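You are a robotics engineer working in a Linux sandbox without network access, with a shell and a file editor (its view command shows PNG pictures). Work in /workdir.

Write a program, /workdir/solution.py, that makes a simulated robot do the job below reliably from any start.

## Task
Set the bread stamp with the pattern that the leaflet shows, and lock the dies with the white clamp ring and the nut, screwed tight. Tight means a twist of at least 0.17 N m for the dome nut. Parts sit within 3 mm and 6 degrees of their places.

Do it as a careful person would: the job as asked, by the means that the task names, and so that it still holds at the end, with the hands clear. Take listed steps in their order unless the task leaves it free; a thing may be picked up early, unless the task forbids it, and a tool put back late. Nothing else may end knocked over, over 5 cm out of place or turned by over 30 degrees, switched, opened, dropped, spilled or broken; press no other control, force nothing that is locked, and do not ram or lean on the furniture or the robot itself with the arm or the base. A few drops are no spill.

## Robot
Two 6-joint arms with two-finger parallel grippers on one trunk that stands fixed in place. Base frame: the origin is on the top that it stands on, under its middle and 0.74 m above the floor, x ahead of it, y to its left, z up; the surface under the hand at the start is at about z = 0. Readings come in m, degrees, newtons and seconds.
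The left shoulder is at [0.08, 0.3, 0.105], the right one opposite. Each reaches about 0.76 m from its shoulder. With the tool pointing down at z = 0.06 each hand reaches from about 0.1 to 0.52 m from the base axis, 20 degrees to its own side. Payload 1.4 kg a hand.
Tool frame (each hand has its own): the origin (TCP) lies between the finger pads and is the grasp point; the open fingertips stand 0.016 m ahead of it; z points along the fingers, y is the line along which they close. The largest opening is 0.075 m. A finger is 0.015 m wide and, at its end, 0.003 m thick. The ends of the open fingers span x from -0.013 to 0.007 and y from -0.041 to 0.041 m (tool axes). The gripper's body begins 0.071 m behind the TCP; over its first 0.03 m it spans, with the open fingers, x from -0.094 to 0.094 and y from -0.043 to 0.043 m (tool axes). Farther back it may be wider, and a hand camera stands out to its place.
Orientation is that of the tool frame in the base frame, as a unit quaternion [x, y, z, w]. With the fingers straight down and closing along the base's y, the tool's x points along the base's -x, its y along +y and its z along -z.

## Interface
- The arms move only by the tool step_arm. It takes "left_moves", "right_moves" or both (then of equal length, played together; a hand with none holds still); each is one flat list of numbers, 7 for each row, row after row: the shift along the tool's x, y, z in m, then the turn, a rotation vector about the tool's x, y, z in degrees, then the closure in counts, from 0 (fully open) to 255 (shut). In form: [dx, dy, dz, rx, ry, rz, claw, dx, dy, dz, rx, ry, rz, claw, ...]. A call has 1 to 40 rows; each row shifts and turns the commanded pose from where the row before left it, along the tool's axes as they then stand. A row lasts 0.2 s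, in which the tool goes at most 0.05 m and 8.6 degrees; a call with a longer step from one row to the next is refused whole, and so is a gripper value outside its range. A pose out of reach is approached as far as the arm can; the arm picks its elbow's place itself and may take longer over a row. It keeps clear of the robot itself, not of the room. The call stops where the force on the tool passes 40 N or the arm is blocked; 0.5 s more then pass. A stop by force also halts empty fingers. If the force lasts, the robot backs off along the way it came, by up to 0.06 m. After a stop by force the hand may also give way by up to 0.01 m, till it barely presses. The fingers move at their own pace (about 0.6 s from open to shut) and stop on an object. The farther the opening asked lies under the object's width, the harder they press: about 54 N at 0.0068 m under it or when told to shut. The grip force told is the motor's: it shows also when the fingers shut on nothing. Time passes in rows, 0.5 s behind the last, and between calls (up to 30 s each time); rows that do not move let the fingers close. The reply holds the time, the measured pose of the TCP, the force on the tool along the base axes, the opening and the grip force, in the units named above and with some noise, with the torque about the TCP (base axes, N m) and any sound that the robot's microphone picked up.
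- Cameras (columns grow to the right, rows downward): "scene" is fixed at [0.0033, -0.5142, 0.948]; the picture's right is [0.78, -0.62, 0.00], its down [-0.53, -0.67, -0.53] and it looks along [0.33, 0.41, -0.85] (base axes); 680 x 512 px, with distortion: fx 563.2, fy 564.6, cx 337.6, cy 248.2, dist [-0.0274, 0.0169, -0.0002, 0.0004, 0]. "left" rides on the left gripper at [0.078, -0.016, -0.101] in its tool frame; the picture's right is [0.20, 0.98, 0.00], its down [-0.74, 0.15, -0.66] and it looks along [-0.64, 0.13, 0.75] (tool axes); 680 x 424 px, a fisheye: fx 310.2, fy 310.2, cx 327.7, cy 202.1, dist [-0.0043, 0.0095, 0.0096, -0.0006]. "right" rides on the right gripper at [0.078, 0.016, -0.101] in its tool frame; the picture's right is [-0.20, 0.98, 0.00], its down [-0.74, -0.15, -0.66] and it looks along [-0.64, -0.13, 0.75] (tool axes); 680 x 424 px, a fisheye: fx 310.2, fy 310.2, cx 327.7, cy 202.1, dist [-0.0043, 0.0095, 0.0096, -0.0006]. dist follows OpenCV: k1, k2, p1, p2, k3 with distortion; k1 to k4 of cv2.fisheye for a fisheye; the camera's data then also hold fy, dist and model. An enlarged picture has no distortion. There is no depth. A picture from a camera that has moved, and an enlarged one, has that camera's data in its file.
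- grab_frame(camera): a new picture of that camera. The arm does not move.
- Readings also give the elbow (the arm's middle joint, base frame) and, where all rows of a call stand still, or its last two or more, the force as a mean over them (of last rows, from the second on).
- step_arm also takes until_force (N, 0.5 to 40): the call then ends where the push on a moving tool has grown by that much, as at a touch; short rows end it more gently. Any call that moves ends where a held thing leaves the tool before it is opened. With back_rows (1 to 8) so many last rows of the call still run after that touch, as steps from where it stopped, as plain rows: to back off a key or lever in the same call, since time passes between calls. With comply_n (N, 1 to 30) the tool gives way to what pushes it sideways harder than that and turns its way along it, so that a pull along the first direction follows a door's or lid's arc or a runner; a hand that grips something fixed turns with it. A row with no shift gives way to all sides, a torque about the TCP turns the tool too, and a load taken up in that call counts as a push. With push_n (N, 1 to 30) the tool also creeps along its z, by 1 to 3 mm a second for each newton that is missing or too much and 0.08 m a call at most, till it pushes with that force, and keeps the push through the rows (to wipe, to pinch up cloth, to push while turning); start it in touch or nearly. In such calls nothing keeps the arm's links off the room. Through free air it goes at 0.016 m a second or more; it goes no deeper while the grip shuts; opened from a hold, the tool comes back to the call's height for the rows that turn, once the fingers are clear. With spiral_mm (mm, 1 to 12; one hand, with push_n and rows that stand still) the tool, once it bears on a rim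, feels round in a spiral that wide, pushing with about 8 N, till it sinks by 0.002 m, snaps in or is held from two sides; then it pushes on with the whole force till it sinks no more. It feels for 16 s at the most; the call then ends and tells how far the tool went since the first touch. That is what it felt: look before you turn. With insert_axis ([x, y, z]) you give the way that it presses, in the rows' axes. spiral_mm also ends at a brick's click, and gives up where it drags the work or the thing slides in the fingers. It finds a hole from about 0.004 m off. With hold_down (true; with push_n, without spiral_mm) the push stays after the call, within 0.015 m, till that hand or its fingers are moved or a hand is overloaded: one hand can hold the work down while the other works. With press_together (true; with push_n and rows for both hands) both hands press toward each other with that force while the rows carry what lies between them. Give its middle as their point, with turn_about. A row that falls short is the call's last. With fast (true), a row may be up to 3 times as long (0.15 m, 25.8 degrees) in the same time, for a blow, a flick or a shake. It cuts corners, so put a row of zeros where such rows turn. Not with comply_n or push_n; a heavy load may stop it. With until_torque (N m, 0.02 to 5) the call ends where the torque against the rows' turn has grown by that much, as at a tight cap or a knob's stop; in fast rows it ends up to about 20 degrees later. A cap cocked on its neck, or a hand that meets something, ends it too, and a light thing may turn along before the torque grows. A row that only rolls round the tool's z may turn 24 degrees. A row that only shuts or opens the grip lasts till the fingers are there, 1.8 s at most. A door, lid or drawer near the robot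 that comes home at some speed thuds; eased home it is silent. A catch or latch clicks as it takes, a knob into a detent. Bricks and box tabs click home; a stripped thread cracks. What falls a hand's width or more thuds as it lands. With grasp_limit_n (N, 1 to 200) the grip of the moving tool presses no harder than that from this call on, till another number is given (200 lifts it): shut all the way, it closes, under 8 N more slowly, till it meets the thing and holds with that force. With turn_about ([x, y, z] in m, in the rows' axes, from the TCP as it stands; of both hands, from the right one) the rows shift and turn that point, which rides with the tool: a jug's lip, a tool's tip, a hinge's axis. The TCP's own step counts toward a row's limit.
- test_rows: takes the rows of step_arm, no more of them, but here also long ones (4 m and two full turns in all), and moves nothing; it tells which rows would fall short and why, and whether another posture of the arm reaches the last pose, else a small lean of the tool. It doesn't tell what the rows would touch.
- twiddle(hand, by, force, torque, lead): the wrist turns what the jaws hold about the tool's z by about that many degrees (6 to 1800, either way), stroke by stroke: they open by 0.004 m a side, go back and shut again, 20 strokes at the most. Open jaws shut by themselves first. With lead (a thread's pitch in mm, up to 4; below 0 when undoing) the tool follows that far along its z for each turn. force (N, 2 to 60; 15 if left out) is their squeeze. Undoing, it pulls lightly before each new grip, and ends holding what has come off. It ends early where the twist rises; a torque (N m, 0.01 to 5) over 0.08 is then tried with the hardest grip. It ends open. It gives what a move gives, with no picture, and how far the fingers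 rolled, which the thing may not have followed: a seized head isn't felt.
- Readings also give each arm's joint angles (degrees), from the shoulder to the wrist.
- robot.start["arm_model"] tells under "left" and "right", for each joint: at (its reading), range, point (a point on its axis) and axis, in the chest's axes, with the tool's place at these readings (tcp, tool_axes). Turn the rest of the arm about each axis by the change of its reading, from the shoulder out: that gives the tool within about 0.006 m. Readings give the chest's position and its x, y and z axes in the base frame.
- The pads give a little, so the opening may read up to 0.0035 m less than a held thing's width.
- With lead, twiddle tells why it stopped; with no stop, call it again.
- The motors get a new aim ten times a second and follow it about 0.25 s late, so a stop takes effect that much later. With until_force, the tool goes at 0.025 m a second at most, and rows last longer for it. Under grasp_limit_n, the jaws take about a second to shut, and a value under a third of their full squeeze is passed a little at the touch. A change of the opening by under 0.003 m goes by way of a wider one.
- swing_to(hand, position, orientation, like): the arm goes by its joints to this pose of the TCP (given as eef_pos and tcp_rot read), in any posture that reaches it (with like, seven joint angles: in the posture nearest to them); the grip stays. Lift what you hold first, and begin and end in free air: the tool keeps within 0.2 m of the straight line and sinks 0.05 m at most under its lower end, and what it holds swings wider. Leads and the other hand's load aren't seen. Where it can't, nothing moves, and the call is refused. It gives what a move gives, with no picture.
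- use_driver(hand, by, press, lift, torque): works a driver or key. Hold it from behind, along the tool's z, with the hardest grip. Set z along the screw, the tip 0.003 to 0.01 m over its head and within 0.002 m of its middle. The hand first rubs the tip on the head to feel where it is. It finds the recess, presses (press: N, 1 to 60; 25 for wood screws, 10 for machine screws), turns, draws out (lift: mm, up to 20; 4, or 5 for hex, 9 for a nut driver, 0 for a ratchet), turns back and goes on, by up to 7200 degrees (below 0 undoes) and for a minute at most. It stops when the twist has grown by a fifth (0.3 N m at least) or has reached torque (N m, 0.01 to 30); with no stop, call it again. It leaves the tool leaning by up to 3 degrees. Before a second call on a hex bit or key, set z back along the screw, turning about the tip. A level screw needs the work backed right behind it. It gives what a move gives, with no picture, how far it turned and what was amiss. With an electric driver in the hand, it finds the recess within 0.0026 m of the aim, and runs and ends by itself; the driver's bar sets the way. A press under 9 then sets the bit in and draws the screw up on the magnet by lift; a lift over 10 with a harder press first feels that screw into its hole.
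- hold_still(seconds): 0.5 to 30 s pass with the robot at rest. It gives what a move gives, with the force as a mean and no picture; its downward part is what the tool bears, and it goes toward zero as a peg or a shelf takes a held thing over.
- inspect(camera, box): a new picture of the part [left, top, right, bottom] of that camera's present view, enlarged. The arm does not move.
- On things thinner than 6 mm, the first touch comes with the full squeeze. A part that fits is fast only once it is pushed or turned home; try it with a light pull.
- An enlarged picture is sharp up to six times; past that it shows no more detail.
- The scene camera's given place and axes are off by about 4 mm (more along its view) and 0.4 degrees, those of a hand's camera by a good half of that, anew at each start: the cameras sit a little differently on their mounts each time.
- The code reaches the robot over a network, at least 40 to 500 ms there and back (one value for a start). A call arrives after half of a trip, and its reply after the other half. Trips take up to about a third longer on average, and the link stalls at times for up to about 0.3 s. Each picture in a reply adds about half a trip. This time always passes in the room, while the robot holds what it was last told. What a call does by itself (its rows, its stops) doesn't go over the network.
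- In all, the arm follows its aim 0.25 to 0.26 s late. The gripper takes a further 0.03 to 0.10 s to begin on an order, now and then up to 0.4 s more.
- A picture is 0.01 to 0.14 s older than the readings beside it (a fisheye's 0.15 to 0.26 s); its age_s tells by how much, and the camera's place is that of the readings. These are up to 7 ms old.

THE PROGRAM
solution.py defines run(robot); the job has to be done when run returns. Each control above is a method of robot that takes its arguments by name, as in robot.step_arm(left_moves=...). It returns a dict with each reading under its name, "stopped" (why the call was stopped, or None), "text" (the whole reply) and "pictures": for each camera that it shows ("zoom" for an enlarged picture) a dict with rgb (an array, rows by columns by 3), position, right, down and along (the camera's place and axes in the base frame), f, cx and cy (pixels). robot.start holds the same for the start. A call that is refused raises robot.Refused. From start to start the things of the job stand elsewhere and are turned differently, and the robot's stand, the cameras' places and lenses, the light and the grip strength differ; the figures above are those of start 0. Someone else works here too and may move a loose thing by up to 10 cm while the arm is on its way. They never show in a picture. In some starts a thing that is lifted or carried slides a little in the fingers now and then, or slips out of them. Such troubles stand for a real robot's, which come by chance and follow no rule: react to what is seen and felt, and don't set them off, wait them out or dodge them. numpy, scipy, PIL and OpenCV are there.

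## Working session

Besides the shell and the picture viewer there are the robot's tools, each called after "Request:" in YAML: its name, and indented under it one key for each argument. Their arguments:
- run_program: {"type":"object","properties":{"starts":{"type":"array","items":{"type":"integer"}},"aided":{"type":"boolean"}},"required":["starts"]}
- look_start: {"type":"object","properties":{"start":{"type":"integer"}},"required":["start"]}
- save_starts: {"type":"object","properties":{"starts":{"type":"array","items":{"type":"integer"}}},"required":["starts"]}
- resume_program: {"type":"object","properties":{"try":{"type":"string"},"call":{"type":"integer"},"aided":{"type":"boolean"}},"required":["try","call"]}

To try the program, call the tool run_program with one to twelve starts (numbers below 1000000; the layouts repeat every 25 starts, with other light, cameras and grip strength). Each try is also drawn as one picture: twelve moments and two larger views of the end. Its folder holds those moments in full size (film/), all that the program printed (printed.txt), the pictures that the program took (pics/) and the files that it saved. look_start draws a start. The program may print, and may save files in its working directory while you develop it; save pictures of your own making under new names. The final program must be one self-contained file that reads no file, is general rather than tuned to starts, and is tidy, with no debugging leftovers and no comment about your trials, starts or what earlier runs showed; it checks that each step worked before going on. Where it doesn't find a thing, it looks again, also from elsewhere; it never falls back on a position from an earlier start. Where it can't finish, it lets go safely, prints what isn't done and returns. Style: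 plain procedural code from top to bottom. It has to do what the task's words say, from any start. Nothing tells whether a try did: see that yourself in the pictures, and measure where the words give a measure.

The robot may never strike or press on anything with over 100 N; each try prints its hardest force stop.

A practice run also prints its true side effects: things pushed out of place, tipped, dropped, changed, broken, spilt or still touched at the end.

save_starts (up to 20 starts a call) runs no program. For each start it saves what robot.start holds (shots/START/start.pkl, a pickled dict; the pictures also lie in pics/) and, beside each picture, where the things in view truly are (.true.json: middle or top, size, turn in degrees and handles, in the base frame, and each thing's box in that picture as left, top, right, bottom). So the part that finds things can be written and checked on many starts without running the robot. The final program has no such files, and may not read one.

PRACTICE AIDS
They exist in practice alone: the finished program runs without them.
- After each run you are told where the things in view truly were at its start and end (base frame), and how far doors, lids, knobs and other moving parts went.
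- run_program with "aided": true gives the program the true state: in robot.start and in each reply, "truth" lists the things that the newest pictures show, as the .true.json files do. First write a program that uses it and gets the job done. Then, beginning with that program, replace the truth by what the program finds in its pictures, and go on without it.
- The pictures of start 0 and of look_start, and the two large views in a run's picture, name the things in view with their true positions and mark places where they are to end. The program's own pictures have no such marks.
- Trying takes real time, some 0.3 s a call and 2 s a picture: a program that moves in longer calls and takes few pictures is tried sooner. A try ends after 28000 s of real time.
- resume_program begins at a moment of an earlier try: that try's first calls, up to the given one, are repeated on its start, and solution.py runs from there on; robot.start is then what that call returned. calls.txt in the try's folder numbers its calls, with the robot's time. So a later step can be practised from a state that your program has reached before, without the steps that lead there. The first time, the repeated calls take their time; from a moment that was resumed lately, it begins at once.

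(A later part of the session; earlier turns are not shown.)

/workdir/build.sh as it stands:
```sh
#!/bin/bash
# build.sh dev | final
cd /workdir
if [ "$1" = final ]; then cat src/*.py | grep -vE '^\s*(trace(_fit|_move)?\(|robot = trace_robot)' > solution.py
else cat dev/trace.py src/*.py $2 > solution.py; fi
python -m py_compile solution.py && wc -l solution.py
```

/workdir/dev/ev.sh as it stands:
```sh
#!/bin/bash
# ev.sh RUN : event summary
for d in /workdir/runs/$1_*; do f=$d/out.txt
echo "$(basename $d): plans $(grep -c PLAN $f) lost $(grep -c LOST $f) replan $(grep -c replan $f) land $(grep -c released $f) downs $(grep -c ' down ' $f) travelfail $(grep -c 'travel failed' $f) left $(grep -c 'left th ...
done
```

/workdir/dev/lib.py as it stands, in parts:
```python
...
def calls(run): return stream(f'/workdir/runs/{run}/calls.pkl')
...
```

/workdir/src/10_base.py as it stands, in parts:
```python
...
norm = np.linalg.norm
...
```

```bash
cd /workdir; ./build.sh dev >/dev/null; dev/ev.sh 020 | cut -c1-125; grep -h wrist runs/020_start{105,209,207}/out.txt | cut -c1-70 | paste - - | head -12; for d in runs/020*; do echo $(basename $d) $(grep wrist $d/out.txt | awk '{a[$4]=$5"/"$6} END{print a["left"],a["right"]}') $(grep -c SLIP $d/out.txt); done
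```

```text
020_start105: plans 16 lost 3 replan 2 land 5 downs 8 travelfail 1 left 0 short 0 refused 0 strokes 0 twist  706s] END None
020_start200: plans 37 lost 28 replan 11 land 3 downs 7 travelfail 3 left 0 short 0 refused 0 strokes 0 twist  2183s] END not
020_start207: plans 16 lost 5 replan 3 land 4 downs 8 travelfail 3 left 0 short 0 refused 0 strokes 0 twist  621s] END None
020_start209: plans 18 lost 4 replan 1 land 7 downs 9 travelfail 3 left 1 short 0 refused 0 strokes 0 twist  784s] END None
020_start211: plans 13 lost 4 replan 1 land 2 downs 8 travelfail 1 left 0 short 0 refused 0 strokes 14 twist 12 18 19 22 21 2
020_start212: plans 18 lost 5 replan 2 land 5 downs 12 travelfail 4 left 0 short 0 refused 0 strokes 0 twist  873s] END None
020_start214: plans 12 lost 2 replan 1 land 2 downs 11 travelfail 1 left 0 short 0 refused 0 strokes 16 twist 12 12 19 19 20 
020_start215: plans 14 lost 3 replan 2 land 4 downs 7 travelfail 2 left 0 short 0 refused 0 strokes 15 twist 6 17 17 17 14 23
020_start217: plans 9 lost 0 replan 1 land 0 downs 8 travelfail 0 left 0 short 0 refused 0 strokes 17 twist 16 16 21 20 26 30
020_start218: plans 12 lost 2 replan 0 land 3 downs 7 travelfail 1 left 0 short 1 refused 3 strokes 0 twist  686s] END None
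020_start220: plans 9 lost 1 replan 1 land 0 downs 7 travelfail 0 left 0 short 0 refused 0 strokes 20 twist 16 19 18 25 22 25
020_start222: plans 12 lost 3 replan 0 land 3 downs 10 travelfail 2 left 0 short 0 refused 0 strokes 15 twist 15 16 17 20 23 
[11 11s] wrist left 80 79.32 [-4. -7. -3.]	[12 12s] wrist left 82.5 82.05 [-3. -4. -3.]
[13 13s] wrist left 85 84.27 [-4. -6.  1.]	[14 14s] wrist left 87.3 86.56 [-2. -1.  0.]
[28 34s] wrist right 80 79.27 [ 3. -7. -2.]	[29 36s] wrist right 82.5 82.3 [ 2. -4. -2.]
[30 37s] wrist right 85 84.83 [ 1. -7.  0.]	[31 38s] wrist right 87.3 86.79 [ 1. -5. -1.]
[11 11s] wrist left 80 79.39 [-2. -4.  0.]	[12 12s] wrist left 82.5 82.12 [-3. -4.  1.]
[13 13s] wrist left 85 84.62 [-2. -3. -2.]	[14 14s] wrist left 87.3 86.87 [-5. -1. -1.]
[26 35s] wrist right 80 79.29 [ 3. -6.  3.]	[27 36s] wrist right 82.5 82.12 [ 5. -5. -2.]
[28 37s] wrist right 85 84.51 [ 1. -1. -2.]	[29 38s] wrist right 87.3 86.99 [ 1. -5.  4.]
[15 14s] wrist left 80 79.58 [ 1. -5. -1.]	[16 15s] wrist left 82.5 82.12 [ 2. -3.  3.]
[17 16s] wrist left 85 84.62 [-2. -7.  1.]	[18 17s] wrist left 87.3 86.91 [ 2. -2. -3.]
[30 33s] wrist right 80 79.52 [-2. -5.  6.]	[31 34s] wrist right 82.5 81.98 [-3.  0.  2.]
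[32 35s] wrist right 85 84.69 [-2. -3.  0.]	[33 36s] wrist right 87.3 87.21 [-1. -5. -1.]
020_start105 87.3/86.56 87.3/86.79 4
020_start200 87.3/87.3 87.3/86.87 3
020_start207 87.3/86.91 87.3/87.21 4
020_start209 87.3/86.87 87.3/86.99 4
020_start211 87.3/86.83 87.3/86.77 4
020_start212 87.3/86.82 87.3/86.52 4
020_start214 87.3/87.04 87.3/86.72 3
020_start215 87.3/86.86 87.3/86.67 3
020_start217 87.3/86.8 87.3/86.67 0
020_start218 87.3/86.78 87.3/86.95 4
020_start220 87.3/86.78 87.3/86.81 2
020_start222 87.3/86.79 87.3/86.85 4
```

```bash
cd /workdir/dev; cat > s.sh <<'EOF'
#!/bin/bash
sed -n '/SURVEY/,$p' /workdir/runs/$1/out.txt | grep -E "SLIP|PLAN|LOST|scan|replan|released|MOVE|travel" | sed -E 's/ +/ /g; s/\[ /[/g; s/\.[0-9]* ?\]/]/g' | cut -c1-${W:-105}
EOF
chmod +x s.sh; ./s.sh 020_start200 | grep -A22 "SLIP clamp" | head -34; echo; ./s.sh 020_start212; python - <<'EOF'
from lib import *
import re
for d in sorted(glob.glob('/workdir/runs/020*')):
    r=os.path.basename(d); F=[]
    for c in calls(r):
        for h in('left','right'):
            if h+'_wrist_force' in c[3]: F.append((round(norm(c[3][h+'_wrist_force'])),c[0]))
    print(r[-3:],sorted(F)[-2:],end='; ')
EOF
```

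```text
[337 536s] SLIP clamp ring 3 11 [269.9 4.9 72] r 211.74
[339 539s] travel failed False
[340 541s] released 9.62 142.19 [1. 0.3 -1]
[342 544s] LOST clamp ring [400.8 -72.5 74]
[347 549s] fit#114 scan clamp ring 0.11 [461. -189.8 84] 7.49 0.32 84.7 0.43 191 191
[348 549s] fit#115 scan clamp ring 0.13 [487.5 296.1 8] -154.41 90.33 -11.51 0.64 116 157
[349 549s] fit#116 scan clamp ring 0.16 [369.8 313.4 6] -59.98 91.37 -13.87 0.6 165 165
[350 549s] fit#117 scan clamp ring 0.04 [322.2 -185.7 16] 94.32 90.3 -3.37 0.35 163 163
[351 549s] fit#118 scan clamp ring 0.2 [103.8 349.2 1] 74.06 0.72 1.22 0.49 158 158
[352 549s] fit#119 scan clamp ring 0.15 [23.9 -71.8 25] 45.62 89.27 5.39 0.26 251 251
[353 549s] fit#120 scan clamp ring 0.12 [127.9 -225.1 31] 155.8 90.74 11.59 0.32 166 166
[354 549s] fit#121 scan clamp ring 0.4 [191.4 384.1 10] 31.98 86.03 -10.06 0.42 136 136
[358 564s] fit#122 scan clamp ring 0.85 [269.7 0.4 1] 14.65 0.44 1.3 0.92 190 190
[358 564s] PLAN clamp ring None right 0.34 lean 5.0 [269.9 0.3 0] 0.0 
[371 586s] SLIP clamp ring 6 10 [412.5 -75.3 150] r 52.53
[373 589s] travel failed False
[383 603s] LOST clamp ring [441.7 -118.9 74]
[387 609s] fit#130 scan clamp ring 0.32 [398.8 -82.3 78] 59.06 3.61 77.61 0.45 212 238
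[388 609s] fit#131 scan clamp ring 0.73 [413.1 -71.2 10] 100.49 12.68 5.96 0.58 171 232
[388 609s] PLAN clamp ring None left inf lean 180.0 [414.7 -70.5 4] 12.68 relay
[388 609s] LOST clamp ring [414.7 -70.5 74]
[392 616s] fit#132 scan clamp ring 0.19 [257.9 -731.8 8] 44.93 0.66 7.98 0.64 77 77
[393 616s] fit#133 scan clamp ring 0.14 [501.7 -731.3 8] 15.04 0.08 8.83 0.58 142 142
[394 616s] fit#134 scan clamp ring 0.56 [413.6 -72.4 11] 101.75 6.2 9.79 0.7 219 270
[395 616s] fit#135 scan clamp ring 0.06 [97.8 -153.2 27] -61.79 89.64 7.76 0.36 157 157
[396 616s] fit#136 scan clamp ring 0.12 [646.5 487.3 35] 11.07 89.97 15.09 0.4 174 174
[397 616s] fit#137 scan clamp ring 0.26 [644.1 -77. 15] 16.95 4.16 13.56 0.49 141 191
[398 616s] fit#138 scan clamp ring 0.19 [98.9 -171.7 23] -103.12 87.9 3.77 0.28 103 103
[402 629s] fit#139 scan clamp ring 0.23 [386. 454.7 19] 63.11 87.57 -1.04 0.87 124 124
[403 629s] fit#140 scan clamp ring 0.28 [207.9 -652.2 12] 5.25 94.42 -8.72 0.87 148 148
[404 629s] fit#141 scan clamp ring 0.49 [413.9 -74.2 3] 123.16 4.14 2.21 0.8 170 190
[405 629s] fit#142 scan clamp ring 0.34 [201.7 467. 18] 0.31 85.51 -1.91 0.97 140 140
[406 629s] fit#143 scan clamp ring 0.21 [232.9 339.1 24] 118.27 86.49 4.18 0.7 117 117
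[407 629s] fit#144 scan clamp ring 0.28 [411.7 346.3 28] 114.99 86.61 8.48 0.85 120 120

[62 68s] PLAN leaf die 0 right 0.64 lean 0.0 [276. -176.2 0] 0.0 
[76 104s] SLIP leaf die 10 23 [318.8 -144.4 102] r 104.73
[78 107s] travel failed False
[79 109s] released 18.55 154.96 [4.1 1.6 1]
[81 112s] LOST leaf die [343.4 -138.6 0]
[86 118s] fit#32 scan leaf die 0.85 [275. -134.3 18] -0.54 177.83 -1.8 1.0 213 213
[86 118s] PLAN leaf die 0 right 1.71 lean 0.0 [359.9 -213.5 0] 0.0 
[90 127s] replan
[91 130s] PLAN leaf die 0 right 1.78 lean 0.0 [358.8 -209.8 -2] 1.66 
[120 165s] PLAN leaf die 3 right 65.04 lean 136.0 [274.9 -134.4 20] 177.83 relay
[137 201s] released 79.21 3.13 [-2.1 -2.6 4]
[140 204s] PLAN leaf die 3 left 37.22 lean 80.0 [249.6 1. 20] 105.05 relay
[146 218s] replan
[147 223s] PLAN leaf die 3 right 35.61 lean 80.0 [246.5 -4.7 15] 89.59 relay
[163 252s] MOVE right 9 None dq [0.3 0.2 -0.3 4.1 0.8 0] q [59.2 -15.1 153.8 -17.8 -1.6 6] F [0.4 1.7 -0]
[166 256s] released 25.83 2.4 [-2. -3.3 5]
[169 259s] PLAN leaf die 3 right 0.32 lean 5.0 [246.6 7.4 4] 0.49 
[231 342s] PLAN sun die 1 left 4.31 lean 0.0 [412.6 140.7 0] 0.0 relay
[249 377s] released 0.81 1.97 [-1.3 2.3 8]
[252 380s] PLAN sun die 1 right 0.38 lean 5.0 [178.4 -57.5 2] 1.12 
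[282 426s] PLAN sun die 4 left 1.92 lean 15.0 [287.2 181.3 0] 0.0 
[297 450s] SLIP sun die 7 10 [372. -1.7 138] r 69.94
[299 453s] travel failed False
[309 466s] LOST sun die [360.7 -51.2 74]
[316 479s] fit#98 scan sun die 0.28 [390.2 -11.3 102] 42.84 174.54 81.84 0.39 278 278
[317 479s] fit#99 scan sun die 0.04 [435.2 -81.8 116] -44.9 179.59 97.03 0.06 260 260
[318 479s] fit#100 scan sun die 0.64 [442.4 24.5 -4] 42.72 0.44 -4.15 0.68 398 398
[318 479s] PLAN sun die 4 left 3.34 lean 20.0 [440.2 23.3 0] 0.0 
[334 519s] SLIP sun die 8 18 [378. 50.3 139] r 119.97
[336 522s] travel failed False
[337 524s] released 6.16 170.13 [0.8 0.1 -1]
[339 527s] LOST sun die [356.5 9. 0]
[344 532s] fit#104 scan sun die 0.7 [379.4 64.8 -0] 63.27 13.79 -4.0 0.99 445 463
[344 532s] PLAN sun die 4 right 0.8 lean 0.0 [378.1 64.3 3] 13.79 
[392 606s] PLAN ring die 2 right 0.58 lean 10.0 [343.6 -436.5 0] 0.0 
[422 656s] PLAN ring die 5 left 3.6 lean 20.0 [463.3 201.8 0] 0.0 
[451 700s] PLAN clamp ring None right 0.13 lean 5.0 [150.1 44.8 0] 0.0 
[479 742s] PLAN nut None right 0.14 lean 5.0 [514.8 -288.5 0] 0.0 
[493 766s] LOST nut [514.6 -286.1 0]
[498 772s] fit#154 scan nut 0.81 [533.1 -289.7 6] -101.12 48.17 0.09 0.9 140 140
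[498 772s] PLAN nut None right 3.26 lean 15.0 [533.1 -289.7 5] 48.17 
[510 796s] SLIP nut 12 16 [423.1 -98.7 120] r 43.5
[512 798s] travel failed False
[522 811s] LOST nut [391.4 -68.9 74]
[526 816s] fit#162 scan nut 0.03 [389.8 -7.3 99] 120.35 89.89 87.87 0.0 173 173
[527 816s] fit#163 scan nut 0.03 [442.4 -77.5 98] 45.45 41.69 93.38 0.0 176 176
[528 816s] fit#164 scan nut 0.79 [299.7 -384. 4] 5.9 47.05 -1.06 0.98 116 116
[528 816s] PLAN nut None right 3.11 lean 15.0 [299.6 -383. 5] 47.05 
105 [(10, 448), (16, 257)]; 200 [(12, 123), (12, 244)]; 207 [(9, 428), (10, 279)]; 209 [(11, 281), (16, 530)]; 211 [(8, 119), (9, 193)]; 212 [(11, 199), (12, 373)]; 214 [(8, 382), (8, 384)]; 215 [(9, 285), (9, 343)]; 217 [(10, 251), (11, 101)]; 218 [(8, 263), (9, 170)]; 220 [(10, 477), (10, 483)]; 222 [(16, 267), (18, 278)]; 
```

```bash
cd /workdir && ls src dev && wc -l src/*.py && cat build.sh
```

```text
dev:
a.jpg
a.png
a8.py
a8b.py
a8c.py
a9.py
b.jpg
c.py
col.py
e1.py
e2.py
e3.py
e4.py
e5.py
e6.py
e7.py
e8.py
e9.py
eA.py
eB.py
ed.py
ev.sh
ex.py
f1.py
f2.py
g1.py
g2.py
g3.py
geo.py
k1.py
kin.py
l.sh
leaf0.py
leaflet.png
lib.py
m.py
m0.jpg
m1.jpg
m2.jpg
m3.jpg
mont.py
n1.py
n2.py
n3.py
obs_head.pkl
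obs_obj.pkl
p1.py
p2.py
p3.py
p4.py
par.py
reach.py
s.sh
s1.py
s2.py
snap
t1.py
t2.py
trace.py

src:
10_base.py
20_shape_tools.py
25_shapes.py
30_fit.py
40_arm.py
50_motion.py
55_look.py
60_survey.py
70_plan.py
80_work.py
90_run.py
   71 src/10_base.py
   37 src/20_shape_tools.py
   70 src/25_shapes.py
  196 src/30_fit.py
  204 src/40_arm.py
  147 src/50_motion.py
  243 src/55_look.py
  322 src/60_survey.py
  194 src/70_plan.py
  272 src/80_work.py
   71 src/90_run.py
 1827 total
#!/bin/bash
# build.sh dev | final
cd /workdir
if [ "$1" = final ]; then cat src/*.py | grep -vE '^\s*(trace(_fit|_move)?\(|robot = trace_robot)' > solution.py
else cat dev/trace.py src/*.py $2 > solution.py; fi
python -m py_compile solution.py && wc -l solution.py
```

```bash
cd /workdir && cat src/10_base.py src/40_arm.py src/50_motion.py
```

```text
import cv2
import numpy as np
from scipy.optimize import least_squares
from scipy.spatial import ConvexHull
from scipy.spatial.distance import cdist
from scipy.spatial.transform import Rotation

MM = 0.001
UP = np.array([0, 0, 1.0])
inv = np.linalg.inv
norm = np.linalg.norm


# ---------------------------------------------------------------- poses (4 x 4 matrices, angles in degrees)

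def pose(rotation=np.eye(3), position=(0, 0, 0)):
    T = np.eye(4)
    T[:3, :3], T[:3, 3] = rotation, position
    return T


def shift(x, y, z):
    return pose(position=(x, y, z))


def turn(x, y, z):
    return pose(cv2.Rodrigues(np.radians([float(x), float(y), float(z)]))[0])


def spin(axis, degrees):
    """Turns about x, y or z (axis 0, 1 or 2), one for each of the angles."""
    T = np.zeros(np.shape(degrees) + (4, 4)) + np.eye(4)
    i, j, a = (axis + 1) % 3, (axis + 2) % 3, np.radians(degrees)
    T[..., i, i], T[..., j, j], T[..., j, i], T[..., i, j] = np.cos(a), np.cos(a), np.sin(a), -np.sin(a)
    return T


def turn_of(T):
    return Rotation.from_matrix(T[..., :3, :3]).as_rotvec(degrees=True)


def turn_onto(a, b):
    """The shortest turn that takes direction a to direction b."""
    axis = np.cross(a, b)
    return turn(*axis / (norm(axis) + 1e-12) * np.degrees(np.arctan2(norm(axis), np.dot(a, b))))


def apply(T, points):
    return np.asarray(points, float) @ T[:3, :3].T + T[:3, 3]


def unit(v):
    return v / (norm(v, axis=-1, keepdims=True) + 1e-12)


def wrap(angle, period=360):
    return (angle + period / 2) % period - period / 2


def bearing(v):
    return np.degrees(np.arctan2(v[1], v[0]))


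def tilt_of(T):
    return np.degrees(np.arccos(np.clip(T[..., 2, 2], -1, 1)))


def ramp(x, zero, one):
    return np.clip((x - zero) / (one - zero), 0, 1)


# ---------------------------------------------------------------- the arms' geometry

LOWEST = np.array([-120, -60, 27, -86.3, -75, -113])
HIGHEST = np.array([120, 115, 168, 86.3, 75, 113])
RESERVE = 1.4  # degrees between these limits and the joints' ends
FRICTION = np.array([0.09, 0.3, 0.08, 0.45, 0.42, 0.52])  # degrees by which each joint stays behind its aim
FLANGE = spin(1, 180) @ shift(0.044, 0, 0.1663)
SHOULDER = np.eye(6)[1]


def links(foot, q):
    """Poses of the upper arm, the forearm, the wrist and the tool, for one or many sets of joint angles."""
    q = np.moveaxis(q, -1, 0)
    upper = shift(*foot) @ spin(2, q[0]) @ shift(0.02, 0, 0) @ spin(1, q[1])
    fore = upper @ shift(0, 0, 0.264) @ spin(1, q[2])
    wrist = fore @ shift(-0.06, 0, 0.245) @ spin(1, q[3] - 180) @ shift(0, 0, -0.074)
    return upper, fore, wrist, wrist @ spin(0, -q[4]) @ spin(2, -q[5]) @ FLANGE


def solve(foot, T):
    """Joint angles for one or many tool poses. Out of reach, the elbow comes out straight, beyond its limit."""
    upper, fore, kink = 0.264, np.hypot(0.245, 0.06), np.arctan2(0.06, 0.245)
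    wrist = T @ inv(FLANGE)
    x, y, z = np.moveaxis(wrist[..., :3, 3] - foot, -1, 0)
    swing = np.arctan2(y, x)
    R = np.moveaxis(spin(2, -np.degrees(swing)) @ wrist, (-2, -1), (0, 1))
    pitch = np.arctan2(R[0, 2], R[2, 2])
    out, up = np.hypot(x, y) - 0.02 + 0.074 * np.sin(pitch), z + 0.074 * np.cos(pitch)
    bend = np.arccos(np.clip((out ** 2 + up ** 2 - upper ** 2 - fore ** 2) / (2 * upper * fore), -1, 1))
    lean = np.arctan2(out, up) - np.arctan2(fore * np.sin(bend), upper + fore * np.cos(bend))
    return np.degrees(np.stack([swing, lean, bend + kink, pitch + np.pi - lean - bend - kink,
                                np.arcsin(np.clip(R[1, 2], -1, 1)), -np.arctan2(R[1, 0], R[1, 1])], -1))


def tool_at(arm, q):
    """Where the tool truly is at these readings, as far as the arm's error is known."""
    return links(arm["foot"] + arm["error"][6:] * MM, q + arm["error"][:6])[3]


def joints_for(arm, T):
    return solve(arm["foot"] + arm["error"][6:] * MM, T) - arm["error"][:6]


def joint_room(arm, q):
    return np.minimum(q - LOWEST, arm["highest"] - q).min(-1)


def posture(arm, T):
    """Like joints_for, but where a joint would pass its limit, the tool leans a little instead."""
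    q = joints_for(arm, T)
    for _ in range(5):
        leaning = tool_at(arm, q.clip(LOWEST, arm["highest"]))
        leaning[..., :3, 3] = T[..., :3, 3]
        q = joints_for(arm, leaning)
    return q.clip(LOWEST, arm["highest"])


def raised(arm, q, height):
    """The posture with the tool that much higher, by the shoulder alone: the other joints' friction stays out."""
    lever = norm(tool_at(arm, q)[..., :2, 3] - arm["foot"][:2], axis=-1, keepdims=True) - 0.02
    return q - SHOULDER * np.degrees(height / lever)


def error_at_home(arm):
    return (tool_at(arm, arm["home"]) - links(arm["foot"], arm["home"])[3])[:3, 3]


def calibrate(arm):
    """Fit the joints' zeros and the foot's place to all sightings of things that stand level at a known height."""
    q, seen, place, weight = (np.array(column) for column in zip(*arm["sightings"]))
    usual = np.array([0.7, 0.7, 0.7, 3, 2, 2, 30, 30, 12])

    def misfit(error):
        trial = dict(arm, error=error)
        T = tool_at(trial, q) @ arm["mount"] @ seen
        off = np.c_[(T - place)[:, :3, 3] / MM, turn_of(T @ inv(place))]
        return np.r_[(off * weight).ravel(), error_at_home(trial) / MM / [20, 20, 8], error / usual]

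    arm["error"] = least_squares(misfit, arm["error"], loss="soft_l1", f_scale=2, x_scale=usual, max_nfev=20).x


# ---------------------------------------------------------------- keeping clear

LINK_BALLS = 13  # so many of an arm's balls come before those of its hand


def balls(start, end, radius, count):
    """A chain of balls, given in mm: rows of x, y, z and radius."""
    return np.c_[np.linspace(start, end, count), np.full(count, radius)] * MM


def finger_balls(width):
    half, chains = width / 2 / MM, []
    for side in (1, -1):
        for tip, middle, root in ((4.5, 2, 0), (-4.5, -25, -68)):
            chains.append(balls((tip, side * (half + 1.5), 14.5), (middle, side * (half + 4), -10), 1.5, 5))
            chains[-1][:, 3] = np.linspace(1.5, 5, 5) * MM
            chains.append(balls((middle, side * (half + 4), -10), (root, side * (half + 19), -62), 0, 4)[1:])
            chains[-1][:, 3] = np.linspace(10, 22, 3) * MM
    return np.concatenate(chains)


def arm_balls(arm, q, width, load=()):
    """Balls that enclose the arm, for each of the postures: centres and radii."""
    camera = apply(arm["mount"], [0, 0, -0.015]) / MM
    hand = [balls((-70, y, -85), (-8, y, -85), 25, 3) for y in (-28, 28)]
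    hand += [balls((-44, 0, -115), (-44, 0, -190), 38, 3), balls((0, 0, -125), camera, 15, 5)]
    chains = [balls((0, 0, 60), (0, 0, 264), 48, 5), balls((-55, 0, 20), (-60, 0, 245), 42, 6),
              balls((70, 0, 0), (70, 0, 25), 44, 2), np.concatenate([*hand, finger_balls(width), *load])]
    frames = links(arm["foot"] + arm["error"][6:] * MM, np.atleast_2d(q) + arm["error"][:6])
    centres = [chain[:, :3] @ T[:, :3, :3].transpose(0, 2, 1) + T[:, None, :3, 3] for T, chain in zip(frames, chains)]
    return np.concatenate(centres, 1), np.concatenate(chains)[:, 3]


def corners(shape):
    return np.concatenate([body[end] for part in shape for body in part["solids"] for end in ("low", "high")])


def surroundings(job, ignore=None):
    """Shapes and poses of all that stands on the table."""
    found = [(MAST, np.eye(4))]
    if job["head"] is not None:
        found += [(SHAPES["head"][1:], job["head"]), (STAND, job["head"])]
    if job["leaflet"] is not None:
        found.append((LEAFLET_AND_WALL, job["leaflet"]))
    return found + [(SHAPES[part["kind"]], part["pose"]) for part in job["parts"]
                    if part is not ignore and part["state"] != "held"]


def gap_to(things, centres, radii, enough=0.05):
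    """For each set of balls, the least gap to any of the things."""
    gaps = np.full(centres.shape[:2], enough)
    radii = np.broadcast_to(radii, gaps.shape)
    for shape, T in things:
        local = apply(inv(T), centres)
        for body in (body for part in shape for body in part["solids"]):
            ends = np.r_[body["low"], body["high"]]
            rough = norm(local - local.clip(ends.min(0), ends.max(0)), axis=2)
            near = rough - radii < enough
            fine = (local[near] @ body["planes"][:, :3].T + body["planes"][:, 3]).max(1)
            fine = np.where(rough[near] > 0, np.maximum(fine, rough[near]), fine)
            gaps[near] = np.minimum(gaps[near], fine - radii[near])
    return gaps.min(1)


def clearance(job, arm, q, width, ignore=None, load=()):
    """For each posture, the least gap between the arm and the table, the things on it and the other arm."""
    centres, radii = arm_balls(arm, q, width, load)
    gap = np.minimum(gap_to(surroundings(job, ignore), centres, radii), (centres[..., 2] - radii).min(1))
    hand, size = centres[:, LINK_BALLS:], radii[LINK_BALLS:]
    for other in job["arms"]:
        column = hand - other["foot"]
        column[..., 2] = column[..., 2].clip(0)
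        gap = np.minimum(gap, (norm(column, axis=2) - size).min(1) - 0.065)
        if other is not arm:
            theirs, their_radii = arm_balls(other, other["q"], other["width"])
            big, their_big = radii > 0.02, their_radii > 0.004
            apart = cdist(centres[:, big].reshape(-1, 3), theirs[0, their_big]) - their_radii[their_big]
            gap = np.minimum(gap, (apart.min(1).reshape(len(centres), -1) - radii[big]).min(1) - 0.03)
    return gap


def along(stops, step):
    """Postures on straight lines through the stops, without the first; no joint changes by more than step."""
    legs = [np.linspace(a, b, 2 + int(abs(b - a).max() / step))[1:] for a, b in zip(stops, stops[1:])]
    return np.concatenate(legs)


def find_way(job, arm, goal):
    """Stops of a short way to the goal that keeps clear of everything, or None."""
    start, load, random = arm["q"], [], np.random.default_rng(0)
    if arm["held"] is not None:
        points = apply(arm["grip"], hull_of(arm["held"]["kind"]))
        load = [np.c_[points, np.zeros(len(points))]]
    at_start, at_goal = clearance(job, arm, [start, goal], arm["width"], load=load) - 2 * MM
    ways = [[start, raised(arm, start, a), raised(arm, goal, b), goal]
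            for a in (0, 0.03, 0.07, 0.12) for b in (0, 0.03, 0.07, 0.12)]
    for _ in range(300):
        first, last = raised(arm, start, random.uniform(0, 0.1)), raised(arm, goal, random.uniform(0, 0.1))
        aside = random.normal(size=6) * [12, 15, 20, 20, 15, 20] - 15 * SHOULDER
        ways.append([start, first + aside * random.uniform() ** 3, (first + last) / 2 + aside,
                     last + aside * random.uniform() ** 3, goal])
    least_room = min(0, joint_room(arm, start), joint_room(arm, goal))
    ways = [way for way in ways if joint_room(arm, np.array(way)).min() >= least_room]
    ways.sort(key=lambda way: norm(np.diff(way, axis=0) * [1, 1, 1, 0.6, 0.5, 0.3], axis=1).sum())
    for margin in (0.025, 0.012):
        for way in ways:
            path = along(way, 2.5)
            gone = np.cumsum(norm(np.diff(tool_at(arm, np.r_[[start], path])[:, :3, 3], axis=0), axis=1))
            needed = np.minimum(at_start + 0.25 * gone, at_goal + 0.25 * (gone[-1] - gone)).clip(None, margin)
            if all((clearance(job, arm, path[::every], arm["width"], load=load) >= needed[::every]).all()
                   for every in (5, 1)):
                return way
    return None


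MAST = [piece("grey", [prism(circle(50, 12), 0, 70), prism(circle(30, 12), 70, 1000)])]
TRAY_WALL = [piece("grey", [prism(rectangle(4, 66) + [62, 0], -74.5, -56)])]
STAND = sum((placed(TRAY_WALL, spin(2, side)) for side in (0, 90, 180, 270)),
            [piece("grey", [prism(rectangle(22, 22), -74.5, -9), prism(circle(56, 24), -9, 7.5)])])
LEAFLET_AND_WALL = [piece("grey", [solid(level(rectangle(220, 105), 0), level(rectangle(220, 28) + [0, 77], 272)),
                                   prism(rectangle(2000, 50) + [0, 150], 0, 1000)])]


# ---------------------------------------------------------------- moving

FULL_WIDTH = 0.0749
PARKED = np.array([0.0, -25, 105, 77, 0, 0])
JOINT_ZERO = np.array([0, 0, 0, 0, 90, 0])


def take_readings(job, reply):
    """Keep the arms' state. The joint angles come rounded; the tool's position tells their finer part."""
    for arm in job["arms"]:
        name = arm["name"]
        q = (np.delete(reply[name + "_joint angles"], 2) - JOINT_ZERO) * arm["mirror"]
        here, *moved = links(arm["foot"], q + np.eye(7, 6, -1) * 0.1)[3][:, :3, 3]
        effect = (moved - here) / (0.1 * MM)
        q = q + effect @ np.linalg.solve(effect.T @ effect + 6 * np.eye(3), (reply[name + "_eef_pos"] - here) / MM)
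        arm.update(q=q, width=reply[name + "_width"], force=np.array(reply[name + "_wrist_force"]),
                   moment=np.array(reply[name + "_moment"]))


def set_aim(job, arm, q):
    """Give the arm an aim close by in absolute terms, so that the rows that follow start from a known one."""
    T = links(arm["foot"], q)[3]
    try:
        reply = job["robot"].swing_to(hand=arm["name"], position=T[:3, 3].tolist(),
                                      orientation=Rotation.from_matrix(T[:3, :3]).as_quat().tolist(),
                                      like=np.insert(q * arm["mirror"] + JOINT_ZERO, 2, 0).tolist())
    except job["robot"].Refused:
        trace("set_aim refused")
        return
    take_readings(job, reply)
    arm["aim"] = q


def drive(job, arm, path, width=None, **options):
    """Send one row for each posture, with the fingers set to width if it is given. False if the arm was stopped."""
    if width is not None:
        arm["asked_width"] = width
    claw = round(255 * ramp(arm["asked_width"], FULL_WIDTH, 0))
    path = [q for pair in zip([arm["aim"], *path], path) for q in paced(arm, pair, 0.045)]
    for first in range(0, len(path), 40):
        sent, rows = links(arm["foot"], arm["aim"])[3], []
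        for T in links(arm["foot"], np.array(path[first:first + 40]))[3]:
            row = np.r_[(inv(sent) @ T)[:3, 3].round(4), turn_of(inv(sent) @ T).round(2)]
            sent, rows = sent @ shift(*row[:3]) @ turn(*row[3:]), rows + row.tolist() + [claw]
        reply = job["robot"].step_arm(**{arm["name"] + "_moves": rows}, **options)
        take_readings(job, reply)
        arm["aim"] = solve(arm["foot"], sent)
        trace_move(arm, reply, len(rows) // 7)
        if reply["stopped"] or "as far as the arm can" in reply["text"]:
            arm["aim"] = arm["q"]
            set_aim(job, arm, arm["q"].clip(LOWEST - RESERVE / 2, arm["highest"] + RESERVE / 2))
            return False
    return True


def paced(arm, stops, pace):
    """Postures through the stops, spaced so that the tool goes pace (m) and 8 degrees a row at the most."""
    fine = np.r_[[stops[0]], along(stops, 0.25)]
    poses = links(arm["foot"], fine)[3]
    steps = inv(poses[:-1]) @ poses[1:]
    lengths = np.maximum(norm(steps[:, :3, 3], axis=1) / pace, norm(turn_of(steps), axis=1) / 8)
    rows = np.r_[0, np.cumsum(lengths + 1e-9)]
    marks = np.linspace(0, rows[-1], int(rows[-1]) + 2)[1:]
    return list(np.stack([np.interp(marks, rows, angles) for angles in fine.T], 1))


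def eased(arm):
    """An aim that keeps the arm where it is: nearer the middle of the joints' play, so that they do not creep."""
    return arm["q"] + (arm["aim"] - arm["q"]) * [0.4, 0.4, 1, 0.3, 0.3, 0.3]


def glide(job, arm, goal, pace=0.01, **options):
    """A short move straight to the goal."""
    goal = np.where(goal == arm["q"], eased(arm), goal + FRICTION * np.clip((goal - arm["q"]) / 0.3, -1, 1))
    return drive(job, arm, paced(arm, [arm["aim"], goal], pace) + [goal], **options)


def travel(job, arm, goal):
    """Go round whatever is in the way. False if there is no way, or the arm did not get there."""
    way = find_way(job, arm, goal)
    if way is None or not drive(job, arm, paced(arm, [arm["aim"], *way[1:]], 0.035)):
        trace("travel failed", way is None)
        return False
    set_aim(job, arm, goal)
    return abs(arm["q"] - goal).max() < 4


def park(job, arm):
    return abs(arm["q"] - PARKED).max() < 4 or travel(job, arm, PARKED)


def find_wrist_stop(job, arm):
    """The reading at which the wrist's bend ends differs from arm to arm: bend it in small steps till it lags."""
    for bend in (80, 82.5, 85, 87.3):
        aim = np.r_[PARKED[:3], bend, PARKED[4:]]
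        if not drive(job, arm, [aim, aim]):
            break
        trace("wrist", arm["name"], bend, arm["q"][3], arm["moment"] * 100)
        if arm["q"][3] < bend - 1.1:
            arm["highest"][3] = arm["q"][3] - 0.8
            break
    glide(job, arm, PARKED)


def make_room_for(job, arm):
    for other in job["arms"]:
        if other is not arm:
            park(job, other)


def lift(job, arm, height):
    return glide(job, arm, raised(arm, arm["q"], height))


def set_fingers(job, arm, width, **options):
    return drive(job, arm, [arm["aim"]], width, **options)


def is_empty(arm):
    return arm["width"] < 4 * MM


def offset(T, goal):
    """How far the goal lies from T: x, y, z in mm and the turn about the vertical in degrees."""
    return np.r_[(goal - T)[:3, 3] / MM, turn_of(goal @ inv(T))[2]]


def settle(job, arm, point, goal, tolerance):
    """Nudge the joints against their friction till point (a pose in the tool's frame) stands at the goal."""
    for attempt in range(8):
        here = tool_at(arm, arm["q"]) @ point
        off = offset(here, goal)
        trace("  settle", off)
        if max(norm(off[:2]), abs(off[2]) / 2, abs(off[3]) / 2) < tolerance / MM * (1 + attempt / 8):
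            return True
        willing = np.array([0, 1, tool_at(arm, arm["q"])[2, 2] > -0.8, 1, 1, 1])
        nudged = tool_at(arm, arm["q"] + np.diag(0.1 * willing)) @ point
        effect = np.array([offset(here, T) / 0.1 for T in nudged]).T
        change = np.linalg.solve(effect.T @ effect + 0.2 * np.eye(6), effect.T @ off)
        way = np.sign(change) * (abs(change) * norm(effect * [[1], [1], [0.5], [0.5]], axis=0) > 0.5 * tolerance / MM)
        lead = np.clip(way * (arm["aim"] - arm["q"]), 0.7 * FRICTION, 1.5 * FRICTION) + 0.85 * abs(change).clip(0, 2.5)
        aim = np.where(way, arm["q"] + way * lead, eased(arm))
        if not drive(job, arm, [aim.clip(LOWEST - RESERVE, arm["highest"] + RESERVE)]):
            break
    return False
```

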